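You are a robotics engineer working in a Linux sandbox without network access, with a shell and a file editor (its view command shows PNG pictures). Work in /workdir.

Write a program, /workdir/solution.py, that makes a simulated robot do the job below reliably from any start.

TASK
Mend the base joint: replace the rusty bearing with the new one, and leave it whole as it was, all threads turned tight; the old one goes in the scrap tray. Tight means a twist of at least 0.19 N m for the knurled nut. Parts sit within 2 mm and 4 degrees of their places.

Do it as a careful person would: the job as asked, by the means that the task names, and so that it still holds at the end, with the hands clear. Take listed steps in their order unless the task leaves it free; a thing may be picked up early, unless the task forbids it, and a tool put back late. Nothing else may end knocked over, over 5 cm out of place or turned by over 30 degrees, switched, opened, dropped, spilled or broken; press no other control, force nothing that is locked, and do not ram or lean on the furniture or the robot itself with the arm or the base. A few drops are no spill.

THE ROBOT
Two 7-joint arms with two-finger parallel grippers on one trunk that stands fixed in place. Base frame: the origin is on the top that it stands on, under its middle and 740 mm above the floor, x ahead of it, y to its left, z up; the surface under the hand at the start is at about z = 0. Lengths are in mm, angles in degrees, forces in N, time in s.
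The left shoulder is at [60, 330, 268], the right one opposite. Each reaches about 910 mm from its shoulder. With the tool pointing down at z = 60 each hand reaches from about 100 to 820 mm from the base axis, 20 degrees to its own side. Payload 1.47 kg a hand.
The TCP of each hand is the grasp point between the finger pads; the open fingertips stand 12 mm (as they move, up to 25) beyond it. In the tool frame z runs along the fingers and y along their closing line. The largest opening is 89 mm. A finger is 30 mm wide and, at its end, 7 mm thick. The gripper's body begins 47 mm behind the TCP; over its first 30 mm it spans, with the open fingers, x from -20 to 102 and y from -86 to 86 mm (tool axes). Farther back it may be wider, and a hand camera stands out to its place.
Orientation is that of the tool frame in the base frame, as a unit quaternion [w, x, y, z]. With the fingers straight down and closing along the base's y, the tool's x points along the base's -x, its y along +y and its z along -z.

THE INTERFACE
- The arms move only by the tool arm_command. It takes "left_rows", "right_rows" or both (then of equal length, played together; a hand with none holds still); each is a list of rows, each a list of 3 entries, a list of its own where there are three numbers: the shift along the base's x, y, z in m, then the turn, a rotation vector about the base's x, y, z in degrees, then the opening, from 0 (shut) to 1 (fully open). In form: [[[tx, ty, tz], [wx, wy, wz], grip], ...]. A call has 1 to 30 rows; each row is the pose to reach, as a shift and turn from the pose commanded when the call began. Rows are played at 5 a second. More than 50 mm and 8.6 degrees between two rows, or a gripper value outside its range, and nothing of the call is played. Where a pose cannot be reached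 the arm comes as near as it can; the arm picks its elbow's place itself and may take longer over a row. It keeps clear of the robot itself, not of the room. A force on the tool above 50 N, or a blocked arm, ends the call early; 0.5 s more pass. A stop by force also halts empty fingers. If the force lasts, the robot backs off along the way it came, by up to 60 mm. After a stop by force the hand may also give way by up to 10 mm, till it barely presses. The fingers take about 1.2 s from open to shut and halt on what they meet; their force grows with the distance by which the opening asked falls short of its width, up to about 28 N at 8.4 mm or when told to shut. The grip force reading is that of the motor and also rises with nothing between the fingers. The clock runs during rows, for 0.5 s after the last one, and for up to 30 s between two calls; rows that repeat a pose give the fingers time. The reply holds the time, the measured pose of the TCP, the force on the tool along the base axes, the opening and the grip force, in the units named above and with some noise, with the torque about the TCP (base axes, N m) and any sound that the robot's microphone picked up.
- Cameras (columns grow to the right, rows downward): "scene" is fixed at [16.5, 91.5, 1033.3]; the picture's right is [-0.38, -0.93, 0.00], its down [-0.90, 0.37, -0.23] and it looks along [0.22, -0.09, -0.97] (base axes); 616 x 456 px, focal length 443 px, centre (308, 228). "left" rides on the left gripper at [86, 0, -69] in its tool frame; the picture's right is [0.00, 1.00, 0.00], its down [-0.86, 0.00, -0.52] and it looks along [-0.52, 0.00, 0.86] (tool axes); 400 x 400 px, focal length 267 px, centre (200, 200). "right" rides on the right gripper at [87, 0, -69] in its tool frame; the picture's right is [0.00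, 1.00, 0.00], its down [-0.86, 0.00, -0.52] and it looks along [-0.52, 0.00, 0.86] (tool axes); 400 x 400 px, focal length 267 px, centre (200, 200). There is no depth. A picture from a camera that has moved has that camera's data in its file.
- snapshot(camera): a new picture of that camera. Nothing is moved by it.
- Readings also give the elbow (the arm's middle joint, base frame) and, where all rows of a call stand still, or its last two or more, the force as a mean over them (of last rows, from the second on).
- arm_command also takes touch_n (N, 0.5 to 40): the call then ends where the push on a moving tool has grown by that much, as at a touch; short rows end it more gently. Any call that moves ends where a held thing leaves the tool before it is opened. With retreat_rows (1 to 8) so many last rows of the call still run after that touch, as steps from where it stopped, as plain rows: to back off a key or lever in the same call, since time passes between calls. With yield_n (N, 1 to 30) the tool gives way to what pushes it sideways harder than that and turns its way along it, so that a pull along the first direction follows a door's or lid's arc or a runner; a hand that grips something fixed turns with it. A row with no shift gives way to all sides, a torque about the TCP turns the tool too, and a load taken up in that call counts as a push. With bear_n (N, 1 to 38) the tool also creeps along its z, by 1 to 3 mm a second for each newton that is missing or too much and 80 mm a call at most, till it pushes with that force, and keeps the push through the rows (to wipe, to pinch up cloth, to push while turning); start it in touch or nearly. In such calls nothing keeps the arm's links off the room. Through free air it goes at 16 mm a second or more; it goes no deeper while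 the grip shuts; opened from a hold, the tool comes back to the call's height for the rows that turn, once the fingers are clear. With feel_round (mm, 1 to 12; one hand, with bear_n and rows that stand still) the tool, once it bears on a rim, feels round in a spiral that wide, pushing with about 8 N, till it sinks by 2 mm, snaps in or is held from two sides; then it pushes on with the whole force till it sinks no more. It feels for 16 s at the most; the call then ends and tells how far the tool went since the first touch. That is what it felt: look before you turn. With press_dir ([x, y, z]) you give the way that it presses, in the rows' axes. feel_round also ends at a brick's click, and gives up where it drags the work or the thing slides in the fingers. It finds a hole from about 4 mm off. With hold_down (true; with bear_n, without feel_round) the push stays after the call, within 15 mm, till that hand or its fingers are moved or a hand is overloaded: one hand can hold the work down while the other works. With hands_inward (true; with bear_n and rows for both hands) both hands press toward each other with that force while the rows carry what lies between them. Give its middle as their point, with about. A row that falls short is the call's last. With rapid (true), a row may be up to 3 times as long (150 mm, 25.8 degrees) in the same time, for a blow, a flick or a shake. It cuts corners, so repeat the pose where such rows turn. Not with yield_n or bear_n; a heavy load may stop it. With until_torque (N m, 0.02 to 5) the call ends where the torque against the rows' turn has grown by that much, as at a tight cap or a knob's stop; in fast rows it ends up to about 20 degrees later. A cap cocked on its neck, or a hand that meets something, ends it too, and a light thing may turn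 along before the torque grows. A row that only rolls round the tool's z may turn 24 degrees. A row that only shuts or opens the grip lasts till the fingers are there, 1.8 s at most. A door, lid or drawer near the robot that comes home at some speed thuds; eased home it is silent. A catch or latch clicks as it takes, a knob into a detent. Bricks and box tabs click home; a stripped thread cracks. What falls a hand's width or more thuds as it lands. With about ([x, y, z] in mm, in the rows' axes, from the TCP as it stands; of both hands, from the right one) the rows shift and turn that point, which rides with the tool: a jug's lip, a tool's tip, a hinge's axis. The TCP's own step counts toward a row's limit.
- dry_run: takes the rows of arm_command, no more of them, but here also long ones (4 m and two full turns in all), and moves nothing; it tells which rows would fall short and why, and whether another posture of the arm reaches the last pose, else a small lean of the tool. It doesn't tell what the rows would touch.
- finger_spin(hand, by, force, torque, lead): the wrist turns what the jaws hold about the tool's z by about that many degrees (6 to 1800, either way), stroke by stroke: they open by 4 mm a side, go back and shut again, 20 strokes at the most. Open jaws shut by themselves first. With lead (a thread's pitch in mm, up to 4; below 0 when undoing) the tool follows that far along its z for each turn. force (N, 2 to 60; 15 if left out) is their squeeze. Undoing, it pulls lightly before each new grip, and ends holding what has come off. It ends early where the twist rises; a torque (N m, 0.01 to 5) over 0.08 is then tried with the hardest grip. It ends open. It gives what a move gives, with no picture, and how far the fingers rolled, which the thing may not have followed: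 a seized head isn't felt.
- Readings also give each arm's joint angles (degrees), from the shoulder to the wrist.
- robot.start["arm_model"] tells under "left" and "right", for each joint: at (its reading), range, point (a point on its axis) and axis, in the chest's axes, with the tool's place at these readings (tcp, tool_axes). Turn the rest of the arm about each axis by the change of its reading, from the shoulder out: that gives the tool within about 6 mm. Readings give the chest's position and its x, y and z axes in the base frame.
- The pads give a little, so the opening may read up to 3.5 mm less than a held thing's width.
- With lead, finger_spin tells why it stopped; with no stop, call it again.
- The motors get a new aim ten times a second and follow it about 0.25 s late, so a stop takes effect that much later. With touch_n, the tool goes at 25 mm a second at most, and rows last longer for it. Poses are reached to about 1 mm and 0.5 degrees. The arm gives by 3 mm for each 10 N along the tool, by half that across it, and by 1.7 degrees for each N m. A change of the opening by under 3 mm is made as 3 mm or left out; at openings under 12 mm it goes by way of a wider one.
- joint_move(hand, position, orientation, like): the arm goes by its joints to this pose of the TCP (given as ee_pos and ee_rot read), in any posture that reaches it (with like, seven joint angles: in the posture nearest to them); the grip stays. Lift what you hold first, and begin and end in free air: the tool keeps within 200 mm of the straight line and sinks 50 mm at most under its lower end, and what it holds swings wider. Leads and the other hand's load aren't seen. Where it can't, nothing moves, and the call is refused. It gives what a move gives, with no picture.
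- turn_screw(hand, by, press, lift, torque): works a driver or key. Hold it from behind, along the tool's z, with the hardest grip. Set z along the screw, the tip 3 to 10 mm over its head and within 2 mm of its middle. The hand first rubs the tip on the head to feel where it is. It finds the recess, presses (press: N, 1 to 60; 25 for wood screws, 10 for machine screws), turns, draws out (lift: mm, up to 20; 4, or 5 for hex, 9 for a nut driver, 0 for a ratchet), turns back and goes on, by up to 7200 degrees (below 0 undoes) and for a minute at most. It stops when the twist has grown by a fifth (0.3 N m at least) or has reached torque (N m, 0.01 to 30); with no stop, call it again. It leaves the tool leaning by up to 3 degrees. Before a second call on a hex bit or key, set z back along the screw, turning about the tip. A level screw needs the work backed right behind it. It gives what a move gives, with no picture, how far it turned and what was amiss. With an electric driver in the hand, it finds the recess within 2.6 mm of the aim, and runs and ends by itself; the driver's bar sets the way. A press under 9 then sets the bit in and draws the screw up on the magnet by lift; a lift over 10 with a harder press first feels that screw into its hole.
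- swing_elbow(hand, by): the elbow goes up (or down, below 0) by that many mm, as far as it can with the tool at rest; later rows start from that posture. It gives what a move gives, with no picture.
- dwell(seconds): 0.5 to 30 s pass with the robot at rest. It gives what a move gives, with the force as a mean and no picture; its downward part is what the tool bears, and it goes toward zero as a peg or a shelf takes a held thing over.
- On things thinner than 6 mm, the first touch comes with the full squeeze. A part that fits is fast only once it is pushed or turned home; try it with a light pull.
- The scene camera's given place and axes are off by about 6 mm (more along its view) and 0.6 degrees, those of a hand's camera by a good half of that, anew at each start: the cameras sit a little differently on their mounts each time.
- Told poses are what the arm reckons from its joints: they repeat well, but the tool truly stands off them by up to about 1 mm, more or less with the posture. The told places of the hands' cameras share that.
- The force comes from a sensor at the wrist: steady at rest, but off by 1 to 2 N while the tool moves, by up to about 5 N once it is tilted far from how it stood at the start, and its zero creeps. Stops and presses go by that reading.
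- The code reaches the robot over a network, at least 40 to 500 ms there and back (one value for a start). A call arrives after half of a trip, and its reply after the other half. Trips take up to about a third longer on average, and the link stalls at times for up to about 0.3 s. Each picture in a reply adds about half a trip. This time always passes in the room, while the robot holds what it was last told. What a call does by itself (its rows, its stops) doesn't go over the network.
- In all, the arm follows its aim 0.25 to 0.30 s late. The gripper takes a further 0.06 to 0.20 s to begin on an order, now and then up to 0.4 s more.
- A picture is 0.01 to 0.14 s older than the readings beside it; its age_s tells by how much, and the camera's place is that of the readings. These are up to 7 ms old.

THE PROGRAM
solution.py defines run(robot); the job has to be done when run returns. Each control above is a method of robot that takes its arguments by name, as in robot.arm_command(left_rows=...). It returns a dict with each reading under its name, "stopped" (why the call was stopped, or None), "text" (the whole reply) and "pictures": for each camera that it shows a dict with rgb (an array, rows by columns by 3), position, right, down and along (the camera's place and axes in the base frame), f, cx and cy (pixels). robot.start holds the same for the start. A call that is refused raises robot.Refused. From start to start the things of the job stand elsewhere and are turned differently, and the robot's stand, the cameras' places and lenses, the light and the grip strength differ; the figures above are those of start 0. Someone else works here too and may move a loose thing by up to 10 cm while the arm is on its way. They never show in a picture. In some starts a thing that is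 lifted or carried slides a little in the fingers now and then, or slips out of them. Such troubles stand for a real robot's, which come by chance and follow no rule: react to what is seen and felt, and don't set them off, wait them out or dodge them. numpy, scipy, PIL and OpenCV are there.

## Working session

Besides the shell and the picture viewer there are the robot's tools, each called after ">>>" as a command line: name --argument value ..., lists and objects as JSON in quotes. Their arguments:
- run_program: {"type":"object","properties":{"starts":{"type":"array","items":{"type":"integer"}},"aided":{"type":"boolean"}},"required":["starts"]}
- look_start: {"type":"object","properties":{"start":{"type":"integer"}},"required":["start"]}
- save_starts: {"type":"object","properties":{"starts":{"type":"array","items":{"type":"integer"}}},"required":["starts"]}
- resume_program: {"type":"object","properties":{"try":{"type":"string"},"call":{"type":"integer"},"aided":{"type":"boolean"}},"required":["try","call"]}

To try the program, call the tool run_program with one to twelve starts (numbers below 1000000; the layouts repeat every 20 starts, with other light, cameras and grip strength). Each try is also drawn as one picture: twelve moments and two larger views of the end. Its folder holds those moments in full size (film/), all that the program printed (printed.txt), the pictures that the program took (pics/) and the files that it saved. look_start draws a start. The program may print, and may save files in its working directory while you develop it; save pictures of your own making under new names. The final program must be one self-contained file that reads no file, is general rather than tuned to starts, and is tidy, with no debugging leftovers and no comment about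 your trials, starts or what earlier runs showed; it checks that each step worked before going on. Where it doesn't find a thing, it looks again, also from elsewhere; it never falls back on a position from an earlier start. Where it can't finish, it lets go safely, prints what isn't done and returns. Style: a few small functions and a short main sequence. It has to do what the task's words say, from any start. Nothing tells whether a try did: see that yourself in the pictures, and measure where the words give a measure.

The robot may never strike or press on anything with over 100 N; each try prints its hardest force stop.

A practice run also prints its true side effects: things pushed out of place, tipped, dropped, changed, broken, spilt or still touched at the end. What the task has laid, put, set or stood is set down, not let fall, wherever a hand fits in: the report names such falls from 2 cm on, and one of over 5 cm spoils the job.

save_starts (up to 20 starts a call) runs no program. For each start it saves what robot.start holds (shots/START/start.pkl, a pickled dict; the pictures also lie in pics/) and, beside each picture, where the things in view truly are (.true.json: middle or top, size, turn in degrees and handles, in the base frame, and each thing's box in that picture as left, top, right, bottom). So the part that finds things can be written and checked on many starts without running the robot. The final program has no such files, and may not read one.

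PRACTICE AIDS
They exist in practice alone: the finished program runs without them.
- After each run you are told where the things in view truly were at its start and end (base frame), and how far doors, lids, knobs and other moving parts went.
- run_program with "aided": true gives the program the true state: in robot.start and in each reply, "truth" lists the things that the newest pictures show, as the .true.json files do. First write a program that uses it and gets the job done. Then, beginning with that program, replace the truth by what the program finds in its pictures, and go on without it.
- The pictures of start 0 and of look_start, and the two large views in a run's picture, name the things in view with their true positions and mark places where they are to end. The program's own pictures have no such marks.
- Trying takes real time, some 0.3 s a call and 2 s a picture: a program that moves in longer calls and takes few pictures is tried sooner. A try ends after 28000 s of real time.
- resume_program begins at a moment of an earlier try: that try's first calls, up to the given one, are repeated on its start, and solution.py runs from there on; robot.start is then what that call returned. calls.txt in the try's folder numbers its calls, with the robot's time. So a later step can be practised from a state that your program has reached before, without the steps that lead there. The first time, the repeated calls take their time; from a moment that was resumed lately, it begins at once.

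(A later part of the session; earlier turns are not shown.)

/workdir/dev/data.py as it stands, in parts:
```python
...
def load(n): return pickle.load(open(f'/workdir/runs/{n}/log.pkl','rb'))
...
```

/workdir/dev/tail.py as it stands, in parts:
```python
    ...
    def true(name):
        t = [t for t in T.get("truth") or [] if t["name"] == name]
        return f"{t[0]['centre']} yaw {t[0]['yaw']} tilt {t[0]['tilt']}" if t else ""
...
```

```bash
cd /workdir; sed -n 760,1070p dev/main.py; cat dev/inject.py dev/tail.py dev/mk.sh dev/show.sh
```

```text
            except Setback as setback:
                print(f"Trying again: {setback}.")
                continue
            bench.joint = arm.axis
            return views
        if arm is self.main:
            raise Failure("the joint cannot be measured")
        return []

    def survey(self):
        """Find the joint, the tray and the new bearing, and map the table round them."""
        bench = self.bench
        joint = find_joint([View(picture) for picture in self.robot.start["pictures"].values()])
        bench.joint = self.search("joint", find_joint, np.array([300., 0.]) if joint is None else joint)
        other, self.main = sorted(self.arms, key=lambda arm: -apart(arm.shoulder, bench.joint))
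        views = self.calibrate_arm(other) + self.calibrate_arm(self.main)
        for view in views:
            bench.learn(view)
        bench.feet = {part: np.r_[bench.joint, part.seat] for part in (OLD, *STACK)}
        self.marks = {part: bench.rails for part in KEYED}
        bench.tray = find_tray(views) or self.search("scrap tray", find_tray, bench.joint)
        self.astray = {NEW}
        if self.find(NEW)[1][2] == 1:
            self.astray, self.examined = set(), []

    def square_yaw(self):
        """The yaw over the spindle at which the fingers close along the rails."""
        neutral = self.arm.neutral(self.arm.axis)
        return neutral + wrap(self.bench.rails + 90 - neutral, 180)

    def approach(self, part, foot, ways):
        """Go over a place on the table in the best of these ways that the arm can reach."""
        def cost(way):
            stretched = way.lean > 20 and abs(way.yaw - arm.neutral(foot)) < 60
            failures = sum(apart(place, foot) < 20 and lean == way.lean and abs(yaw - way.yaw) < 25
                           for place, yaw, lean in self.tried)
            return way.cost + stretched + failures

        arm = self.arm
        costs = 2 * self.bench.crowding(part, foot, ways) + [cost(way) for way in ways]
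        for way in (ways[k] for k in costs.argsort()):
            if arm.can_reach(way.tcp(foot), way.yaw, way.lean):
                self.tried.append((foot, way.yaw, way.lean))
                arm.over(way.tcp(foot), way.yaw, way.lean, opening=None if arm.load else part.width + 18)
                return way
        self.bench.bare &= apart(CELLS, foot) > 25
        raise Setback(f"the {arm.hand} hand cannot reach the place of the {part.name}")

    def lift(self, part, way, z):
        """Raise the gripped part till the TCP is at z, unless something holds it back."""
        arm = self.arm
        arm.load, arm.way, arm.mark = part, way, self.marks.get(part, 0) - arm.yaw
        if not arm.go(z=z, touch_n=15):
            arm.release(part)
            raise Setback(f"the {part.name} is stuck")
        self.tried, self.examined = [], []

    def take_off(self, part, foot, goal):
        """Take a part off the spindle."""
        arm = self.use(foot, goal)
        z = max(PALM, foot[2] + best_hold(part)[2])
        arm.over(arm.axis + foot[:2] - self.bench.joint, self.square_yaw(), opening=part.width + 16)
        arm.go(z=z, touch_n=6)
        if arm.aim[2] > z + 5 or not arm.grip(part):
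            raise Setback(f"the fingers missed the {part.name}")
        hold = (arm.aim[2] - foot[2]) * UP
        if part is NUT:
            self.unscrew()
        self.lift(part, Way(arm.yaw, 0, hold), TRAVEL)

    def unscrew(self):
        """Undo the nut until a light pull lifts it."""
        arm = self.arm
        z, neutral = arm.aim[2] + .5, arm.neutral(arm.axis)
        for _ in range(14):
            arm.release(NUT)
            arm.go(z=z, yaw=neutral - STROKE, roll=23)
            if not arm.grip(NUT):
                break
            z += 1
            arm.go(z=z + .7, yaw=neutral + STROKE, roll=20)
            if arm.go(z=z + 7, step=1.5, touch_n=7):
                return
            arm.go(z=z)
        raise Setback("the nut does not come off")

    def pick_up(self, part, foot, axis, goal):
        """Take a loose part, however it lies."""
        arm = self.use(foot, goal)
        neutral = arm.neutral(foot)
        prefer = neutral + wrap(self.marks[part] + 90 - neutral, 180) if part in KEYED else neutral
        way = self.approach(part, foot, list(ways_to_take(part, axis, neutral, prefer)))
        if not arm.go(z=way.tcp(foot)[2] + 55, touch_n=6):
            raise Setback(f"something is in the way to the {part.name}")
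        view = arm.look()
        foot = view.locate(part, foot, (10, 10, 0), axis)
        if foot is None:
            raise Setback(f"the {part.name} has been moved")
        self.bench.feet[part] = foot
        if part in KEYED:
            self.marks[part] = view.mark_angle(part, foot, self.marks[part])
        point = way.tcp(foot)
        arm.go(point)
        arm.go(z=point[2], touch_n=5)
        if arm.aim[2] > point[2] + 3 or not arm.grip(part):
            raise Setback(f"the fingers missed the {part.name}")
        way.hold = attitude(way.yaw, way.lean).inv().apply(foot - np.r_[point[:2], arm.aim[2]])
        self.lift(part, way, point[2] + 20)

    def set_down(self, part, place):
        """Set the carried part on the table or in the tray, as upright as the hand can; gives a view of it."""
        arm, took = self.arm, self.arm.way
        rolls = np.arange(-STROKE, STROKE + 1, 15) + arm.neutral(place)
        foot = place + UP * resting_height(part, took.slant + took.turn)
        way = self.approach(part, foot, [Way(yaw, took.lean + took.turn, took.hold, cost=abs(yaw - arm.yaw) / 1000)
                                         for yaw in rolls])
        arm.go(z=way.tcp(foot)[2] + 30)
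        arm.go(z=way.tcp(foot)[2] - 4, touch_n=3)
        self.bench.feet[part], self.marks[part] = place, arm.mark + arm.yaw
        arm.release(part)
        self.tried = []
        arm.over(place, arm.yaw, z=130)
        view = arm.look()
        foot = view.locate(part, place, (12, 12, 0))
        if foot is None or abs(took.slant + took.turn) > 45:
            raise Setback(f"the {part.name} does not stand upright where it was set down")
        self.bench.feet[part] = foot
        self.astray.discard(part)
        return view

    def park(self, part, near=None):
        self.set_down(part, self.bench.free_spot(self.arm, part, self.bench.joint if near is None else near))

    def scrap(self, part):
        arm, bench = self.arm, self.bench
        arm.over(bench.tray[0] - 35 * unit(arm.neutral(bench.tray[0])), arm.neutral(bench.tray[0]), z=TRAVEL)
        tray = find_tray([arm.look()])
        if tray is None:
            self.park(part)
            bench.tray = self.search("scrap tray", find_tray, bench.tray[0])
            raise Setback("the scrap tray has been moved")
        bench.tray = tray
        view = self.set_down(part, np.r_[tray[0], 4])
        if view.shows("red", bench.feet[part] + ring(part.radius + 8, 0)[None]).mean() < .6:
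            raise Setback(f"the {part.name} is not in the tray")

    def thread_on(self, part, z):
        """Lower the carried part over the spindle till the TCP is at z; where it catches, try close by."""
        arm = self.arm
        yaw, centre, lowest = arm.yaw, arm.axis, np.inf
        shifts = np.vstack([np.zeros((3, 3)), ring(.7, 0, 6), ring(1.4, 0, 8), ring(.7, 0, 4, 45)])[:, :2]
        arm.go(centre, SPINDLE_TIP + arm.way.hold[2] + 6)
        for shift, twist in zip(shifts, cycle((0, 2, -2, 4, -4, 6, -6) if part is PLATE else (0,))):
            arm.go(z=max(PALM, z - 5), touch_n=14 if part is CAP else 7)
            if arm.aim[2] < z + (3.5 if part is NUT else 2.5):
                return
            if arm.aim[2] < lowest - 1 or arm.aim[2] - arm.way.hold[2] < SPINDLE_STEP - 4:
                centre, lowest, shift = arm.read("ee_pos")[:2], arm.aim[2], 0   # the spindle has drawn it nearer
            arm.go(z=arm.aim[2] + 4)
            arm.go(centre + shift, yaw=yaw + twist)
        raise Setback(f"the {part.name} does not go on to the spindle")

    def fit(self, part):
        """Put the carried part in its place in the stack."""
        arm, bench = self.arm, self.bench
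        yaw = self.square_yaw()
        if part in KEYED:
            target = self.marks[PULLEY] if part is PLATE else bench.rails
            roll = wrap(target - arm.mark - arm.neutral(arm.axis))
            yaw = arm.neutral(arm.axis) + (roll if abs(roll) < 150 else wrap(roll, 180))
        arm.over(arm.axis, yaw)
        view = arm.look()
        below = arm.way.hold[2]
        expected = arm.read("ee_pos") - below * UP
        foot, sharpness = climb(lambda feet: view.edge_fit(part, feet), expected, (0, 0, 12), .5)
        if sharpness < .45 or abs(foot[2] - expected[2]) > 2.8:
            raise Setback(f"the {part.name} has shifted in the fingers")
        if part is PLATE:
            arm.go(yaw=yaw + wrap(target - view.mark_angle(part, foot, target), 180))
        self.thread_on(part, max(PALM, part.seat + below + (10 if part is NUT else 0)))
        bench.feet[part] = np.r_[arm.axis, part.seat]
        arm.release(part)
        if part is NUT:
            self.screw_down()
        if part is CAP:
            self.press_cap()
        self.check_seat(part)

    def check_seat(self, part):
        """See that the part sits in its place; turn the pulley or the plate square to the rails."""
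        arm, rails = self.arm, self.bench.rails
        for last in (False, False, False, True):
            arm.over(arm.axis, self.square_yaw())
            view = arm.look()
            foot, sharpness = climb(lambda feet: view.edge_fit(part, feet), np.r_[arm.axis, part.seat + 4], (0, 0, 6), .5)
            if sharpness < .45 or view.face_fit(part, foot) < .4 or foot[2] > part.seat + 3.5:
                raise Setback(f"the {part.name} does not sit in its place")
            if part not in KEYED:
                return
            self.marks[part] = view.mark_angle(part, foot, rails, 40)
            if abs(self.marks[part] - rails) < 1.5 or last:
                return
            arm.go(z=grip_height(part), touch_n=6)
            arm.grip(part)
            arm.go(yaw=arm.yaw + rails - self.marks[part])
            arm.release(part)

    def screw_down(self):
        """Run the nut down its thread and turn it tight."""
        arm = self.arm
        z, neutral = arm.aim[2], arm.neutral(arm.axis)
        lowest = grip_height(NUT)
        arm.go(arm.axis)
        for stroke in range(14):
            arm.go(z=z, yaw=neutral + STROKE, roll=23)
            if not arm.grip(NUT):
                raise Setback("the nut is not on the spindle")
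            z = max(z - 1, lowest)
            running = arm.go(z=z - 1, yaw=neutral - STROKE, roll=20 if stroke < 8 else 8, until_torque=.15)
            arm.release(NUT)
            if not running:
                break
        if running or stroke < 6:
            raise Setback("the nut does not run down its thread")
        arm.go(arm.axis)
        arm.go(z=lowest, yaw=neutral + STROKE, roll=23)
        zero, twist = arm.read("torque")[2], 0
        arm.grip(NUT)
        while twist < TIGHT and arm.yaw > neutral - 30:
            arm.go(yaw=arm.yaw - 4)
            twist = max(twist, arm.read("torque")[2] - zero)
        arm.release(NUT)
        if twist < .23:
            raise Setback("the nut does not get tight")

    def press_cap(self):
        """Push the cap home with the shut fingertips."""
        arm = self.arm
        z = CAP.seat + CAP.height + fingertips(0)
        arm.over(arm.axis, arm.yaw, opening=0)
        arm.go(z=z + 8)
        arm.go(z=z - 14, touch_n=18)
        home = abs(arm.aim[2] - z) < 2.5
        arm.go(z=TRAVEL)
        arm.go(opening=50)
        if not home:
            raise Setback("the cap has not snapped home")

    def clear_hand(self):
        """Set down what the working hand still carries, or else open it, and sort its posture out."""
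        arm, part = self.arm, self.arm.load
        if part and arm.holds(part):
            arm.untangle()
            self.park(part)
        elif part:
            self.bench.feet[part], self.marks[part], arm.load = np.r_[arm.aim[:2], 0], arm.mark + arm.yaw, None
        if arm.opening == 0:
            arm.go(opening=arm.read("opening") + 12)
        arm.untangle()

    def move(self, part, goal, deliver):
        """Take a part from wherever it is and deliver it, trying again after setbacks."""
        for _ in range(12):
            try:
                self.clear_hand()
                foot, axis = self.find(part)
                if apart(foot, self.bench.joint) < 9 and axis[2] > 0:
                    self.take_off(part, foot, goal)
                else:
                    self.pick_up(part, foot, axis, goal)
                arm = self.arm
                if not (arm.way.lean or arm.way.slant or apart(arm.within(goal), goal) > 50):
                    deliver(part)
                    return
                self.park(part, goal)
            except Setback as setback:
                print(f"Trying again: {setback}.")
                self.astray.add(part)
        raise Failure(f"the {part.name} could not be put in its place")

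    def withdraw(self):
        """Let go of everything and draw the working arm back."""
        for _ in range(3):
            try:
                self.clear_hand()
                self.rest(self.arm, self.arm.aim)
                return
            except Setback as setback:
                print(f"Trying again: {setback}.")


def run(robot):
    job = Job(robot)
    try:
        job.survey()
        joint = job.bench.joint
        for part in reversed(STACK):
            job.move(part, joint, job.park)
        job.move(OLD, job.bench.tray[0], job.scrap)
        for part in (NEW, *STACK):
            job.move(part, joint, job.fit)
        print("The joint is mended.")
    except (Setback, Failure, robot.Refused) as trouble:
        print(f"The joint is not mended: {trouble}.")
    job.withdraw()

_budget = {"knurled nut": 3}; _rng = None
def INJECT(arm, who, name, a, k):
    global _rng
    if _rng is None: _rng = np.random.default_rng(int(abs(arm.robot.start["pictures"]["scene"]["rgb"].sum())))
    if arm.load and arm.holds(arm.load) and _budget.get(name, 1) > 0 and arm.aim[2] > 100 and _rng.random() < (.3 if "nut" in name else .07):
        _budget[name] = _budget.get(name, 1) - 1
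        shift = np.r_[_rng.uniform(-.03, .03, 2), 0] * (arm.aim[2] > 170); turn = np.r_[_rng.uniform(-6, 6, 2), 0] * (arm.aim[2] > 170)
        w = arm.load.width / FULL
        print("INJECT", name, who, arm.aim, shift * 1000)
        arm.command([[shift.tolist(), turn.tolist(), 0], [shift.tolist(), turn.tolist(), min(1, w + .15)]])
        arm.command([[(-shift).tolist(), (-turn).tolist(), min(1, w + .15)], [(-shift).tolist(), (-turn).tolist(), 0]])
        raise Setback("injected drop of " + name)


# ---- development logging
INJECT = globals().get("INJECT")
_run = run
def run(robot):
    import sys, pickle, traceback, inspect, time
    global find_pose
    np.set_printoptions(precision=1, suppress=True, linewidth=200)
    real = sys.stdout; sys.stdout = open("out.txt", "w", buffering=1); LOG = []; T = {}
    def frames():
        f = sys._getframe(2)
        while f: yield f; f = f.f_back
    def who():
        names = [f.f_code.co_name for f in frames()]
        return "/".join([n for n in names if n not in ("run", "_run", "_run_code", "_run_module_as_main", "move", "w", "<lambda>", "go", "look", "<listcomp>", "<module>")][:3])
    def partname():
        for f in frames():
            if f.f_code.co_name == "move": return f.f_locals["part"].name
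        return "new bearing"
    def true(name):
        t = [t for t in T.get("truth") or [] if t["name"] == name]
        return f"{t[0]['centre']} yaw {t[0]['yaw']} tilt {t[0]['tilt']}" if t else ""
    look0, go0, reach0, pose0, unt0 = Arm.look, Arm.go, Arm.can_reach, find_pose, Arm.swing
    def look(self):
        v = look0(self); tr = T["truth"] = self.reply.get("truth")
        LOG.append(dict(tag=who() + ":" + partname(), hand=self.hand, pic=v.picture, truth=tr, pos=self.read("ee_pos"), yaw=self.yaw, lean=self.lean, mount=self.mount, axis=self.axis, below=self.way.hold[2] if self.way else 0, opening=float(self.read("opening")), time=self.reply["time"]))
        print(f"   look#{len(LOG) - 1} {LOG[-1]['tag']} at {self.read('ee_pos')}", true(partname()))
        return v
    def go(self, *a, **k):
        err = None
        if INJECT: INJECT(self, who(), partname(), a, k)
        try: r = go0(self, *a, **k)
        except Setback as e: err = r = e
        heard = [l for l in self.reply["text"].split("\n") if l.startswith("heard") or "out of reach" in l]
        j = self.read("joint angles"); odd = abs(self.side * j[6] - self.yaw + self.neutral(self.aim)) > 50
        if err or heard or odd or "touch_n" in k or "until_torque" in k or k.get("opening") == 0 or "screw" in who():
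            print(f"   go {self.reply['time']:.0f} {self.hand[0]} {who()} {k.get('touch_n', '')} -> {r} pos {self.read('ee_pos')} d {(self.read('ee_pos') - self.aim)[:2]} yaw {self.yaw - self.neutral(self.aim):.0f} lean {self.lean:.0f} F {self.read('ft_force')} T {self.read('torque')[2]:.2f} open {self.read('opening')} {'ODD ' + str(j) if odd else ''} {' '.join(heard)[:200]}")
        if err: raise err
        return r
    def can_reach(self, *a):
        r = reach0(self, *a)
        if not r: print("   dry no", a[0], round(a[1] - self.neutral(a[0])), a[2])
        return r
    def untangle(self, xy, z):
        j = self.read("joint angles"); t = self.reply["time"]; unt0(self, xy, z)
        print("   swung", self.hand, who(), xy, self.reply["text"][:60].replace("\n", " "), j, "->", self.read("joint angles"), self.read("ee_pos"), self.reply["stopped"])
    def find_pose(views, part, place, *a):
        t = time.process_time(); r = pose0(views, part, place, *a)
        print(f"   pose {part.name} near {place} {len(views)} views ->", r and (r[0], np.round(r[1], 2).tolist()), "true", true(part.name), f"{time.process_time() - t:.0f}s")
        return r
    Arm.look, Arm.go, Arm.can_reach, Arm.swing = look, go, can_reach, untangle
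    def wrapm(name):
        f = getattr(Job, name)
        def w(self, *a, **k):
            T["job"] = self
            print(f"{name} {[getattr(x, 'name', getattr(x, '__name__', '' if callable(x) else x)) for x in a if not isinstance(x, list)]} t={self.arm.reply['time'] if self.arm else 0}")
            r = f(self, *a, **k)
            if name == "survey": print("  ", [(a.hand, a.mount, a.axis) for a in self.arms], self.bench.rails, self.bench.tray, self.bench.feet[NEW])
            if name == "find": print("   found", r)
            if name == "approach": print("   way", round(r.yaw - self.arm.neutral(a[1])), r.lean, r.slant, r.turn, r.hold)
            return r
        setattr(Job, name, w)
    for n in ("survey", "move", "search", "inspect", "find", "set_down", "clear_hand", "approach"): wrapm(n)
    try: _run(robot)
    except Exception: traceback.print_exc(file=sys.stdout)
    finally:
        pickle.dump(LOG, open("log.pkl", "wb")); sys.stdout.close(); sys.stdout = real
        print("".join(l[:110].strip() + "\n" for l in open("out.txt") if l.startswith(("Try", "The j", "Trace")))[-600:])
#!/bin/sh
cd /workdir/dev && cat main.py "${@:-tail.py}" > ../solution.py && python -c "import ast;ast.parse(open('../solution.py').read())"
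#!/bin/sh
# show.sh run pattern before after [nth]
f=/workdir/runs/$1/out.txt; n=$(grep -n "$2" $f | sed -n "${5:-1}p" | cut -d: -f1)
sed -n "$((n-$3 > 0 ? n-$3 : 1)),$((n+$4))p" $f | grep -v "look#.*look_round\|screw\|^approach\|^find\|^search\|^clear\|^inspect\|grip/pick\|release/\|^   found" | sed 's/d \[[^]]*\] //; s/T -\?0.0[0-9] //; s/the commanded pose is now the measured one//; s/(the readings are from after the stop)//; s/time: .*left_ee_rot//; s/array//g; s/the \(left\|right\) arm did not get there//' | cut -c1-${W:-190}
```

```bash
cd /workdir; grep -n "INJECT\|Trying\|^move\|The j" runs/026_start13/out.txt | cut -c1-170; echo; grep -n "INJECT\|Trying\|^move\|The j" runs/026_start18/out.txt | cut -c1-170
```

```text
37:move ['dust cap', array([346.1, 191.1]), 'park'] t=98.0
48:INJECT dust cap set_down/park [335. 345. 185.] [ 0.3 -2.2  0. ]
49:Trying again: injected drop of dust cap.
78:Trying again: the dust cap does not stand upright where it was set down.
108:Trying again: the dust cap does not stand upright where it was set down.
140:Trying again: the dust cap does not stand upright where it was set down.
169:Trying again: the dust cap does not stand upright where it was set down.
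198:Trying again: the dust cap does not stand upright where it was set down.
227:Trying again: the dust cap does not stand upright where it was set down.
261:Trying again: the dust cap does not stand upright where it was set down.
289:Trying again: the left arm did not get there (stopped in row 4 (left hand): the held thing left the tool; the commanded pose is now the measured one).
320:move ['knurled nut', array([346.1, 191.1]), 'park'] t=728.9
379:INJECT knurled nut lift/take_off [346.1 191.1 152.8] [ 0. -0.  0.]
380:Trying again: injected drop of knurled nut.
387:Trying again: the knurled nut slipped out of the fingers.
421:INJECT knurled nut lift/take_off [346.1 191.5 153.8] [-0.  0.  0.]
422:Trying again: injected drop of knurled nut.
427:Trying again: the left arm did not get there (stopped in row 1 (left hand): the held thing left the tool; the commanded pose is now the measured one).
453:INJECT knurled nut set_down/park [465. 315. 185.] [ 21.6 -26.5   0. ]
454:Trying again: injected drop of knurled nut.
484:Trying again: the knurled nut does not stand upright where it was set down.
529:move ['turntable plate', array([346.1, 191.1]), 'park'] t=1189.9
539:INJECT turntable plate set_down/park [325.   0. 185.] [ -5.5 -16.5   0. ]
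540:Trying again: injected drop of turntable plate.
567:move ['toothed pulley', array([346.1, 191.1]), 'park'] t=1279.0
579:move ['brass spacer', array([346.1, 191.1]), 'park'] t=1305.2
588:INJECT brass spacer over/approach/set_down [346.1 191.1 185. ] [-22.8 -11.7   0. ]
589:Trying again: injected drop of brass spacer.
628:move ['rusty bearing', array([191. ,  65.8]), 'scrap'] t=1415.3
638:INJECT rusty bearing over/approach/set_down [206.3  34.2 185.1] [-1.9 -3.1  0. ]
639:Trying again: injected drop of rusty bearing.
659:Trying again: the fingers missed the rusty bearing.
680:Trying again: the fingers missed the rusty bearing.
704:Trying again: the fingers missed the rusty bearing.
729:Trying again: the fingers missed the rusty bearing.
760:Trying again: the fingers missed the rusty bearing.
785:Trying again: the right arm did not get there (stopped (right hand): the force on the tool passed its limit at 60 N (the readings are from after the stop); the comman
789:Trying again: the right arm did not get there (stopped (right hand): the force on the tool passed its limit at 56 N (the readings are from after the stop); the comman
793:Trying again: the right arm did not get there (stopped (right hand): the force on the tool passed its limit at 53 N (the readings are from after the stop); the comman
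797:Trying again: the right arm did not get there (stopped (right hand): the force on the tool passed its limit at 56 N (the readings are from after the stop); the comman
801:Trying again: the right arm did not get there (stopped (right hand): the force on the tool passed its limit at 54 N (the readings are from after the stop); the comman
805:Trying again: the right arm did not get there (stopped (right hand): the force on the tool passed its limit at 53 N (the readings are from after the stop); the comman
806:The joint is not mended: the rusty bearing could not be put in its place.

44:move ['dust cap', array([211.8,  80. ]), 'park'] t=83.1
56:move ['knurled nut', array([211.8,  80. ]), 'park'] t=116.8
128:move ['turntable plate', array([211.8,  80. ]), 'park'] t=252.8
140:move ['toothed pulley', array([211.8,  80. ]), 'park'] t=275.3
152:move ['brass spacer', array([211.8,  80. ]), 'park'] t=300.4
164:move ['rusty bearing', array([ 273.1, -218.6]), 'scrap'] t=327.1
178:move ['new bearing', array([211.8,  80. ]), 'fit'] t=361.1
225:INJECT new bearing thread_on/fit [211.1  79.9 131.4] [-0. -0.  0.]
226:Trying again: injected drop of new bearing.
247:move ['brass spacer', array([211.8,  80. ]), 'fit'] t=485.4
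257:Trying again: the fingers missed the brass spacer.
309:INJECT brass spacer thread_on/fit [210.3  79.8 128.7] [-0.  0.  0.]
310:Trying again: injected drop of brass spacer.
331:move ['toothed pulley', array([211.8,  80. ]), 'fit'] t=666.0
346:move ['turntable plate', array([211.8,  80. ]), 'fit'] t=700.2
360:move ['knurled nut', array([211.8,  80. ]), 'fit'] t=728.4
373:INJECT knurled nut thread_on/fit [211.8  80.  154.7] [0. 0. 0.]
374:Trying again: injected drop of knurled nut.
400:Trying again: the fingers missed the knurled nut.
433:Trying again: the fingers missed the knurled nut.
529:Trying again: the fingers missed the knurled nut.
561:Trying again: the left hand cannot reach the place of the knurled nut.
607:INJECT knurled nut over/approach/set_down [304.1  80.9 185. ] [ 29.3 -10.6   0. ]
608:Trying again: injected drop of knurled nut.
636:Trying again: the fingers missed the knurled nut.
656:Trying again: the fingers missed the knurled nut.
673:Trying again: the left arm did not get there (stopped in row 9 (left hand): the force on the tool passed its limit at 50 N (the readings are from after the stop); the
700:Trying again: something is in the way to the knurled nut.
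756:Trying again: the left arm did not get there (stopped in row 5 (left hand): the force on the tool passed its limit at 78 N (the readings are from after the stop); the
760:Trying again: the left arm did not get there (stopped (left hand): the force on the tool passed its limit at 50 N (the readings are from after the stop); the commande
761:The joint is not mended: the knurled nut could not be put in its place.
```

```bash
cd /workdir; W=230 dev/show.sh 026_start13 "INJECT rusty" 3 175
```

```text
   look#188 scrap:rusty bearing at [206.   34.  185.2] [207.0, 34.0, 160.0] yaw -154.0 tilt 0
set_down ['rusty bearing', ([193.4,  70.7,   4. ])] t=1434.8
INJECT rusty bearing over/approach/set_down [206.3  34.2 185.1] [-1.9 -3.1  0. ]
Trying again: injected drop of rusty bearing.
   pose rusty bearing near [169.4  69.4   4. ] 4 views -> (([169. ,  69.4,   3.6]), [0.0, 0.0, 1.0]) true [169.0, 69.0, 11.0] yaw 111.0 tilt 0 8s
   way 45 20 0 0 [-12.5   0.   25.6]
   go 1485 l pick_up 6 -> True pos [171.7  68.3  86.4] yaw 45 lean 20 F [ 0.6 -0.3  0.1] open 64.9  
   look#197 pick_up:rusty bearing at [171.7  68.3  86.4] [169.0, 69.0, 11.0] yaw 111.0 tilt 0
   go 1490 l pick_up 5 -> False pos [171.2  67.6  45.3] yaw 45 lean 20 F [0.4 0.5 2.2] open 65.1 ODD [ 66.9 -15.4  -0.5 171.9 -58.4  16.5  99.8] 
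Trying again: the fingers missed the rusty bearing.
   swung left untangle/untangle/clear_han:  [ 66.9 -15.4  -0.5 171.9 -58.4  16.5  99.8] -> [ 43.8 -23.8   0.8 115.1   0.5  88.6  -0.4] [308.1  82.5 379.9] None
   pose rusty bearing near [168.3  70.6   4. ] 4 views -> (([169. ,  70.2,   3.5]), [0.0, 0.0, 1.0]) true [169.0, 70.0, 11.0] yaw 111.0 tilt 0 8s
   way -120 -20 0 0 [12.5  0.  25.6]
   go 1537 l pick_up 6 -> True pos [172.2  69.9  86.7] yaw -121 lean -20 F [ 0.4 -0.4  0.3] open 64.9  
   look#206 pick_up:rusty bearing at [172.2  69.9  86.7] [169.0, 70.0, 11.0] yaw 111.0 tilt 0
   go 1541 l pick_up 5 -> False pos [172.6  69.9  45.6] yaw -121 lean -20 F [0.1 0.7 3. ] open 65.1  
Trying again: the fingers missed the rusty bearing.
   swung left untangle/untangle/clear_han:  [ 53.5 -15.6  19.9 170.6 -39.7  20.4 -77.2] -> [ 42.7 -23.9   1.6 115.2   0.8  88.5  -1. ] [308.3  82.9 380.1] None
   pose rusty bearing near [163.8  70.    4. ] 4 views -> (([169. ,  69.7,   3.9]), [0.0, 0.0, 1.0]) true [169.0, 69.0, 11.0] yaw 111.0 tilt 0 8s
   dry no [163.   70.4  32.6] 61 45
   go 1589 l over/approach/pick_up  -> True pos [164.   71.8 185.3] yaw 46 lean 45 F [ 0.4 -0.2  0.9] open 64.9 ODD [102.9 -53.   -5.1 174.  -56.8  61.8 106.8] 
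   way 45 45 0 0 [-16.    0.   24.6]
   go 1594 l pick_up 6 -> True pos [164.   71.5  87.8] yaw 46 lean 45 F [ 0.6 -0.2  1. ] open 64.9 ODD [ 95.3 -27.5  -4.7 176.1 -79.1  44.3 135. ] 
   look#215 pick_up:rusty bearing at [164.   71.5  87.8] [169.0, 69.0, 11.0] yaw 111.0 tilt 0
   go 1596 l pick_up  -> True pos [162.9  71.4  88. ] yaw 46 lean 45 F [ 0.4 -0.2  0.8] open 64.9 ODD [ 95.5 -27.5  -4.6 176.1 -78.8  44.3 135. ] 
   go 1598 l pick_up 5 -> False pos [162.8  71.8  46.2] yaw 46 lean 45 F [-0.2  0.5  2.8] open 65.1 ODD [ 93.4 -12.2  -3.2 172.8 -92.1  41.5 152.5] 
Trying again: the fingers missed the rusty bearing.
   swung left untangle/untangle/clear_han:  [ 93.4 -12.2  -3.2 172.8 -92.1  41.5 152.5] -> [ 43.8 -23.6   0.9 115.    0.4  88.8  -0.5] [308.1  82.1 379.7] None
   pose rusty bearing near [171.7  68.3   4. ] 4 views -> (([168.8,  70.5,   3.5]), [0.0, 0.0, 1.0]) true [169.0, 70.0, 11.0] yaw 110.0 tilt 0 8s
   way -15 -20 0 0 [12.5  0.  25.6]
   go 1660 l pick_up 6 -> True pos [167.8  73.6  87.5] yaw -15 lean -20 F [-0.1 -1.2  0.5] open 64.9  
   look#228 pick_up:rusty bearing at [167.8  73.6  87.5] [169.0, 70.0, 11.0] yaw 110.0 tilt 0
   go 1664 l pick_up 5 -> False pos [169.1  73.8  45.4] yaw -15 lean -20 F [ 0.8 -1.4  2.5] open 65.1  
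Trying again: the fingers missed the rusty bearing.
   go 1702 l look_round/search/find  -> True pos [300.8 199.3 299.8] yaw 120 lean 0 F [ 0.1 -0.7 -0.1] open 88.8 ODD [-51.1 -71.9  41.9 135.4  41.2 105.8  69.8] 
   go 1705 l over/look_round/inspect  -> True pos [204.6  95.2 300.5] yaw 120 lean 0 F [ 0.1 -0.6  0. ] open 88.8 ODD [-30.8 -79.2  41.9 133.9  45.7 113.5  62.3] 
   go 1707 l look_round/inspect/examine  -> True pos [204.9  95.3 220.4] yaw 120 lean 0 F [ 0.4 -0.8 -0.1] open 88.8 ODD [-27.  -87.2  50.6 145.6  54.6 108.6  62.1] 
   pose rusty bearing near [177.5  70.    4. ] 4 views -> (([171. ,  68.8,   3.4]), [0.0, 0.0, 1.0]) true [171.0, 69.0, 11.0] yaw 110.0 tilt 0 8s
   way 45 20 0 0 [-12.5   0.   25.6]
   go 1735 l pick_up 6 -> True pos [173.6  67.8  86.2] yaw 45 lean 20 F [ 0.4 -0.2  0. ] open 64.9  
   look#245 pick_up:rusty bearing at [173.6  67.8  86.2] [171.0, 69.0, 11.0] yaw 110.0 tilt 0
   go 1740 l pick_up 5 -> False pos [172.7  66.6  45.5] yaw 45 lean 20 F [0.8 0.4 1.9] open 64.9 ODD [ 65.  -15.3   1.4 171.8 -57.6  16.1  99.1] 
Trying again: the fingers missed the rusty bearing.
   swung left untangle/untangle/clear_han:  [ 65.  -15.3   1.4 171.8 -57.6  16.1  99.1] -> [ 43.6 -23.5   1.2 114.9   0.4  88.9  -0.2] [307.2  82.2 379.9] None
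   go 1780 l look_round/search/find  -> True pos [300.2 200.2 300. ] yaw -120 lean 0 F [ 0.  -0.4 -0.1] open 88.8 ODD [111.9 -75.3 -41.8 135.  -43.1 109.  -66.7] 
   go 1783 l swing/untangle/rest  -> True pos [299.9 200.  380.3] yaw -120 lean 0 F [ 0.1 -0.5 -0.1] open 88.8 ODD [114.9 -66.7 -36.4 120.7 -37.1 115.5 -67.9] 
   swung left untangle/rest/switch [138.7 546.1] : [111.9 -75.3 -41.8 135.  -43.1 109.  -66.7] -> [-71.5 -20.    0.5  68.4   0.6 131.6  -0.7] [138.4 546.1 599.7] None
Trying again:  (stopped (right hand): the force on the tool passed its limit at 60 N ; ).
Trying again:  (stopped (right hand): the force on the tool passed its limit at 56 N ; ).
Trying again:  (stopped (right hand): the force on the tool passed its limit at 53 N ; ).
Trying again:  (stopped (right hand): the force on the tool passed its limit at 56 N ; ).
Trying again:  (stopped (right hand): the force on the tool passed its limit at 54 N ; ).
Trying again:  (stopped (right hand): the force on the tool passed its limit at 53 N ; ).
The joint is not mended: the rusty bearing could not be put in its place.
   swung right untangle/rest/withdraw [ 138.7 -113.9] : [-36.4 -36.5  14.4  97.4   8.7 121.   29.9] -> [ 66.9 -20.    1.8  68.4   0.6 131.5  -0.8] [ 138.9 -113.2  599.6] None
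```

```bash
cd /workdir; W=230 dev/show.sh 026_start13 "INJECT dust" 1 100; ls runs/026_start13 runs/026_start13/film
```

```text
   way -45 0 0 0 [ 0.   0.  26.5]
INJECT dust cap set_down/park [335. 345. 185.] [ 0.3 -2.2  0. ]
Trying again: injected drop of dust cap.
   pose dust cap near [282.5 337.5   0. ] 4 views -> (([283.9, 337.5,  15.3]), [-0.0, -0.0, -1.0]) true [284.0, 337.0, 8.0] yaw -47.0 tilt 180 8s
   way 0 -20 -180 82 [-6.5  0.  18.5]
   go 178 l pick_up 6 -> True pos [295.8 337.6  85.4] yaw 0 lean -20 F [-0.5 -0.7  0.2] open 36.8  
   look#32 pick_up:dust cap at [295.8 337.6  85.4] [284.0, 337.0, 8.0] yaw -47.0 tilt 180
   go 182 l pick_up 5 -> True pos [297.  338.5  30.4] yaw -0 lean -20 F [-0.5 -0.6  0.2] open 36.8  
   go 186 l lift/pick_up 15 -> True pos [297.2 338.8  50.5] yaw -0 lean -20 F [-0.4 -0.5  0.1] open 18.4  
set_down ['dust cap', ([335, 345,   0])] t=185.5
   way -60 62 0 0 [-6.5  0.  18.5]
   go 194 l set_down/park  -> True pos [327.7 355.9  55.8] yaw -62 lean 62 F [0.  0.  0.6] open 18.4 ODD [  36.5  -55.1 -107.9  168.5   -1.6   30.1 -117.2] 
   go 197 l set_down/park 3 -> False pos [328.2 356.   25.8] yaw -62 lean 62 F [0.2 0.4 1.4] open 18.4 ODD [  43.9  -56.9 -117.   166.4   -3.2   25.6 -120.7] 
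   look#33 set_down/park:dust cap at [336.  344.7 130.1] [337.0, 339.0, 10.0] yaw -147.0 tilt 90
Trying again: the dust cap does not stand upright where it was set down.
   pose dust cap near [336.7 338.3   0. ] 4 views -> (([332.6, 345.4,  10.3]), [0.56, -0.83, -0.02]) true [337.0, 339.0, 10.0] yaw -147.0 tilt 90 10s
   dry no [343.1 329.8  30.4] 124 45
   dry no [338.  337.4  30.7] 122 20
   way -59 20 -91 25 [-12.    0.   17.5]
   go 247 l pick_up 6 -> True pos [335.7 341.3  85.9] yaw -58 lean 20 F [0.1 0.1 0.1] open 37.3  
   look#42 pick_up:dust cap at [335.7 341.3  85.9] [337.0, 339.0, 10.0] yaw -147.0 tilt 90
   go 252 l pick_up 5 -> True pos [335.  340.1  31.2] yaw -58 lean 20 F [0.1 0.1 0.2] open 37.3  
   go 256 l lift/pick_up 15 -> True pos [335.  340.2  51.2] yaw -58 lean 20 F [ 0.2  0.2 -0.3] open 18.9  
set_down ['dust cap', ([335, 345,   0])] t=255.5
   way -60 45 0 0 [-12.   -0.   17.5]
   go 265 l set_down/park 3 -> False pos [333.7 347.7  29.6] yaw -61 lean 45 F [0.8 0.1 1.4] open 18.9 ODD [  47.8  -41.4  -97.1  173.1    9.9   13.8 -113.6] 
   look#43 set_down/park:dust cap at [334.8 344.2 129.9] [354.0, 317.0, 8.0] yaw -109.0 tilt 180
Trying again: the dust cap does not stand upright where it was set down.
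   pose dust cap near [352.5 317.5   0. ] 4 views -> (([353.5, 317.1,  15. ]), [-0.0, -0.0, -1.0]) true [354.0, 317.0, 8.0] yaw -109.0 tilt 180 11s
   dry no [354.1 329.6  30.1] 88 -20
   dry no [350.9 329.3  30.1] 103 -20
   dry no [347.8 328.2  30.1] 118 -20
   go 312 l over/approach/pick_up  -> True pos [346.8 329.7 184.6] yaw -62 lean 62 F [0.1 0.4 0.9] open 37.3 ODD [  16.5  -48.6  -61.1  167.1   27.1   50.7 -112.7] 
   way -60 62 180 -82 [-3.5  0.  18. ]
   go 317 l pick_up 6 -> True pos [347.5 329.6  81.8] yaw -62 lean 62 F [0.3 0.3 0.9] open 37.3 ODD [  44.3  -41.   -93.   166.3   31.8   35.8 -134. ] 
   look#52 pick_up:dust cap at [347.5 329.6  81.8] [354.0, 317.0, 8.0] yaw -109.0 tilt 180
   go 319 l pick_up  -> True pos [346.1 329.9  82.2] yaw -63 lean 62 F [0.3 0.3 0.8] open 37.3 ODD [  43.8  -40.9  -92.9  166.4   31.6   36.1 -134. ] 
   go 322 l pick_up 5 -> True pos [346.6 329.8  26.7] yaw -63 lean 62 F [0.1 0.3 0.7] open 37.3 ODD [  60.6  -47.2 -112.9  163.2   29.2   27.2 -141.1] 
   go 325 l lift/pick_up 15 -> True pos [346.6 330.   46.7] yaw -63 lean 62 F [0.2 0.4 0.7] open 18.9 ODD [  55.6  -43.8 -106.2  164.5   31.4   30.5 -139.5] 
set_down ['dust cap', ([335, 345,   0])] t=325.3
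   way -45 -20 0 0 [-3.5  0.  18. ]
   go 334 l set_down/park 3 -> False pos [342.3 337.8  29. ] yaw -44 lean -20 F [ 0.  -0.3  1.3] open 18.9  
   look#53 set_down/park:dust cap at [335.4 345.  130.3] [331.0, 348.0, 9.0] yaw -132.0 tilt 90
Trying again: the dust cap does not stand upright where it was set down.
runs/026_start13:
calls.txt
film
film.png
log.pkl
out.txt
pics
printed.txt
solution.py

runs/026_start13/film:
00_0s.png
01_57s.png
02_96s.png
03_178s.png
04_280s.png
05_447s.png
06_620s.png
07_863s.png
08_1071s.png
09_1320s.png
10_1541s.png
11_1822s.png
```

```bash
cd /workdir; sed -n 762,808p runs/026_start13/out.txt | cut -c1-260; tail -32 runs/026_start13/calls.txt | cut -c1-220; grep -n "swung right" runs/026_start13/out.txt | cut -c1-250
```

```text
   swung left untangle/untangle/clear_hand [307.5  82.5] time: 1746.3 left_ee_pos: [307.2, 82.2, 379.9] left_ee_rot:  [ 65.  -15.3   1.4 171.8 -57.6  16.1  99.1] -> [ 43.6 -23.5   1.2 114.9   0.4  88.9  -0.2] [307.2  82.2 379.9] None
find ['rusty bearing'] t=1746.3
search ['rusty bearing', '', array([170.2,  69. ,   3.4])] t=1746.3
   look#246 look_round/search/find:rusty bearing at [169.7  70.5 300. ] [171.0, 69.0, 11.0] yaw 110.0 tilt 0
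   look#247 look_round/search/find:rusty bearing at [170.3  70.8 299.9] [171.0, 69.0, 11.0] yaw 110.0 tilt 0
   look#248 look_round/search/find:rusty bearing at [170.1  70.7 300.3] [171.0, 69.0, 11.0] yaw 110.0 tilt 0
   look#249 look_round/search/find:rusty bearing at [170.2  70.7 300. ] [171.0, 69.0, 11.0] yaw 110.0 tilt 0
   look#250 look_round/search/find:rusty bearing at [299.6  -0.4 300.1] [171.0, 69.0, 11.0] yaw 110.0 tilt 0
   look#251 look_round/search/find:rusty bearing at [299.7  -0.3 300.2] [171.0, 69.0, 11.0] yaw 110.0 tilt 0
   look#252 look_round/search/find:rusty bearing at [300.   -0.1 300.1] [171.0, 69.0, 11.0] yaw 110.0 tilt 0
   look#253 look_round/search/find:rusty bearing at [300.   -0.5 299.6] [171.0, 69.0, 11.0] yaw 110.0 tilt 0
   look#254 look_round/search/find:rusty bearing at [299.8 200.4 300. ] [171.0, 69.0, 11.0] yaw 110.0 tilt 0
   look#255 look_round/search/find:rusty bearing at [299.9 200.3 299.9] [171.0, 69.0, 11.0] yaw 110.0 tilt 0
   look#256 look_round/search/find:rusty bearing at [300.1 200.1 300.3] [171.0, 69.0, 11.0] yaw 110.0 tilt 0
   go 1780 l look_round/search/find  -> True pos [300.2 200.2 300. ] d [0.2 0. ] yaw -120 lean 0 F [ 0.  -0.4 -0.1] T 0.00 open 88.8 ODD [111.9 -75.3 -41.8 135.  -43.1 109.  -66.7] 
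   look#257 look_round/search/find:rusty bearing at [300.2 200.2 300. ] 
   go 1783 l swing/untangle/rest  -> True pos [299.9 200.  380.3] d [-0.2 -0.2] yaw -120 lean 0 F [ 0.1 -0.5 -0.1] T 0.01 open 88.8 ODD [114.9 -66.7 -36.4 120.7 -37.1 115.5 -67.9] 
   swung left untangle/rest/switch [138.7 546.1] time: 1787.7 left_ee_pos: [138.4, 546.1, 599.7] left_ee_rot: [111.9 -75.3 -41.8 135.  -43.1 109.  -66.7] -> [-71.5 -20.    0.5  68.4   0.6 131.6  -0.7] [138.4 546.1 599.7] None
   look#258 look_round/search/find:rusty bearing at [ 300.5 -199.5  299.9] 
   look#259 look_round/search/find:rusty bearing at [ 300.3 -199.8  299.4] 
   look#260 look_round/search/find:rusty bearing at [ 300.  -199.6  300.7] [171.0, 69.0, 11.0] yaw 110.0 tilt 0
   look#261 look_round/search/find:rusty bearing at [ 300.  -199.4  300.5] [171.0, 69.0, 11.0] yaw 110.0 tilt 0
inspect ['rusty bearing', array([165.,  25.,   4.])] t=1800.3
Trying again: the right arm did not get there (stopped (right hand): the force on the tool passed its limit at 60 N (the readings are from after the stop); the commanded pose is now the measured one).
clear_hand [] t=1805.4
find ['rusty bearing'] t=1805.4
search ['rusty bearing', '', array([170.2,  69. ,   3.4])] t=1805.4
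Trying again: the right arm did not get there (stopped (right hand): the force on the tool passed its limit at 56 N (the readings are from after the stop); the commanded pose is now the measured one).
clear_hand [] t=1807.9
find ['rusty bearing'] t=1807.9
search ['rusty bearing', '', array([170.2,  69. ,   3.4])] t=1807.9
Trying again: the right arm did not get there (stopped (right hand): the force on the tool passed its limit at 53 N (the readings are from after the stop); the commanded pose is now the measured one).
clear_hand [] t=1810.5
find ['rusty bearing'] t=1810.5
search ['rusty bearing', '', array([170.2,  69. ,   3.4])] t=1810.5
Trying again: the right arm did not get there (stopped (right hand): the force on the tool passed its limit at 56 N (the readings are from after the stop); the commanded pose is now the measured one).
clear_hand [] t=1812.8
find ['rusty bearing'] t=1812.8
search ['rusty bearing', '', array([170.2,  69. ,   3.4])] t=1812.8
Trying again: the right arm did not get there (stopped (right hand): the force on the tool passed its limit at 54 N (the readings are from after the stop); the commanded pose is now the measured one).
clear_hand [] t=1815.2
find ['rusty bearing'] t=1815.2
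search ['rusty bearing', '', array([170.2,  69. ,   3.4])] t=1815.2
Trying again: the right arm did not get there (stopped (right hand): the force on the tool passed its limit at 53 N (the readings are from after the stop); the commanded pose is now the measured one).
The joint is not mended: the rusty bearing could not be put in its place.
clear_hand [] t=1817.8
   swung right untangle/rest/withdraw [ 138.7 -113.9] time: 1822.0 left_ee_pos: [138.5, 545.9, 599.7] left_ee_rot: [-36.4 -36.5  14.4  97.4   8.7 121.   29.9] -> [ 66.9 -20.    1.8  68.4   0.6 131.5  -0.8] [ 138.9 -113.2  599.6] None
1001 1773.6 s snapshot
1002 1775.6 s arm_command
1003 1775.9 s snapshot
1004 1777.8 s arm_command
1005 1778.2 s snapshot
1006 1780.1 s arm_command
1007 1780.4 s snapshot
1008 1782.9 s arm_command
1009 1787.7 s joint_move
1010 1792.5 s arm_command
1011 1793.5 s arm_command
1012 1793.8 s snapshot
1013 1795.8 s arm_command
1014 1796.1 s snapshot
1015 1798.0 s arm_command
1016 1798.5 s snapshot
1017 1800.3 s arm_command
1018 1800.6 s snapshot
1019 1803.4 s arm_command
1020 1805.4 s joint_move
1021 1806.5 s arm_command
1022 1807.9 s joint_move
1023 1809.1 s arm_command
1024 1810.5 s joint_move
1025 1811.5 s arm_command
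1026 1812.8 s joint_move
1027 1813.9 s arm_command
1028 1815.2 s joint_move
1029 1816.4 s arm_command
1030 1817.8 s joint_move
1031 1818.8 s arm_command
1032 1822.0 s joint_move
3:   swung right untangle/rest/switch [ 290. -330.] time: 5.3 left_ee_pos: [384.5, 545.2, 355.2] left_ee_rot: [0 [  43.4    2.7    4.5   92.7   -0.2   84.6 -132.1] -> [  2.4 -19.7  -1.4  68.   -0.3 131.9   0.8] [ 289.6 -330.1  600.3] None
15:   swung right untangle/rest/switch [ 290. -330.] time: 50.8 left_ee_pos: [138.6, 546.2, 599.9] left_ee_rot: [ [  35.    32.2   34.7   87.7  -19.3   66.1 -108.5] -> [  1.3 -20.2  -0.9  68.6   0.  131.4   0.4] [ 289.5 -330.1  600. ] None
808:   swung right untangle/rest/withdraw [ 138.7 -113.9] time: 1822.0 left_ee_pos: [138.5, 545.9, 599.7] left_ee_rot: [-36.4 -36.5  14.4  97.4   8.7 121.   29.9] -> [ 66.9 -20.    1.8  68.4   0.6 131.5  -0.8] [ 138.9 -113.2  599.6] None
```

View /workdir/runs/026_start13/film/11_1822s.png

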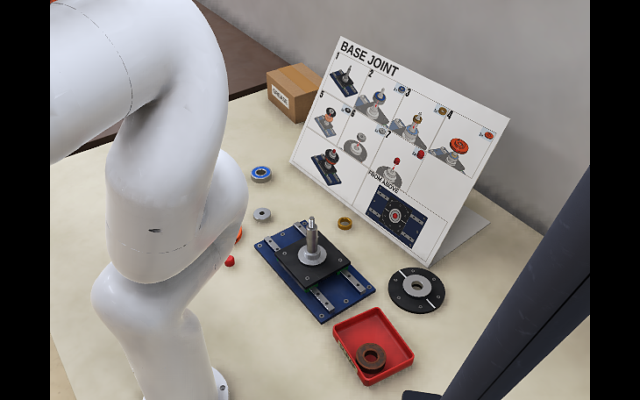

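```bash
cd /workdir; cat runs/026_start13/printed.txt | cut -c1-300 | tail; ls shots/13 shots/13/pics; python - <<'E'
import json,glob
for f in sorted(glob.glob('shots/13/pics/*scene*.true.json')):
    d=json.load(open(f))
    for t in (d if isinstance(d,list) else d.get('things',d)):
        print(t)
E
```

```text
id not get there (stopped (right hand): the force on the tool passed its limit at
Trying again: the right arm did not get there (stopped (right hand): the force on the tool passed its limit at
Trying again: the right arm did not get there (stopped (right hand): the force on the tool passed its limit at
Trying again: the right arm did not get there (stopped (right hand): the force on the tool passed its limit at
Trying again: the right arm did not get there (stopped (right hand): the force on the tool passed its limit at
The joint is not mended: the rusty bearing could not be put in its place.

shots/13:
pics
start.pkl

shots/13/pics:
000_left.json
000_left.png
000_left.true.json
000_right.json
000_right.png
000_right.true.json
000_scene.json
000_scene.png
000_scene.true.json
{'name': 'new bearing', 'centre': [595.0, 348.0, 7.0], 'size': [47.0, 47.0, 14.0], 'yaw': 86.0, 'tilt': 0, 'foot_top_z': [0.0, 14.0], 'box': [229, 189, 253, 209]}
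{'name': 'toothed pulley', 'centre': [347.0, 191.0, 88.0], 'size': [86.0, 86.0, 24.0], 'yaw': -135.0, 'tilt': 0, 'foot_top_z': [76.0, 100.0], 'box': [272, 280, 325, 294]}
{'name': 'turntable plate', 'centre': [347.0, 191.0, 103.0], 'size': [100.0, 100.0, 15.0], 'yaw': -135.0, 'tilt': 0, 'foot_top_z': [95.0, 110.0], 'box': [266, 240, 332, 289]}
{'name': 'knurled nut', 'centre': [347.0, 191.0, 117.0], 'size': [36.0, 36.0, 12.0], 'yaw': -135.0, 'tilt': 0, 'foot_top_z': [111.0, 123.0], 'box': [287, 245, 311, 264]}
{'name': 'dust cap', 'centre': [347.0, 191.0, 132.0], 'size': [19.0, 19.0, 15.0], 'yaw': -135.0, 'tilt': 0, 'foot_top_z': [124.0, 139.0], 'box': [292, 240, 305, 255]}
{'name': 'joint scrap', 'top': [194.0, 69.0, 4.0], 'size': [104.0, 84.0], 'yaw': -141.0}
{'name': 'base joint leaflet', 'centre': [588.0, 76.0, 133.0], 'size': [420.0, 193.0, 265.0], 'yaw': -131.0, 'tilt': 0, 'foot_top_z': [0.0, 265.0], 'box': [273, 41, 526, 307]}
{'name': 'scrap tray', 'centre': [194.0, 69.0, 11.0], 'size': [110.0, 90.0, 22.0], 'yaw': -141.0, 'tilt': 0, 'foot_top_z': [0.0, 22.0], 'box': [322, 350, 417, 441]}
```

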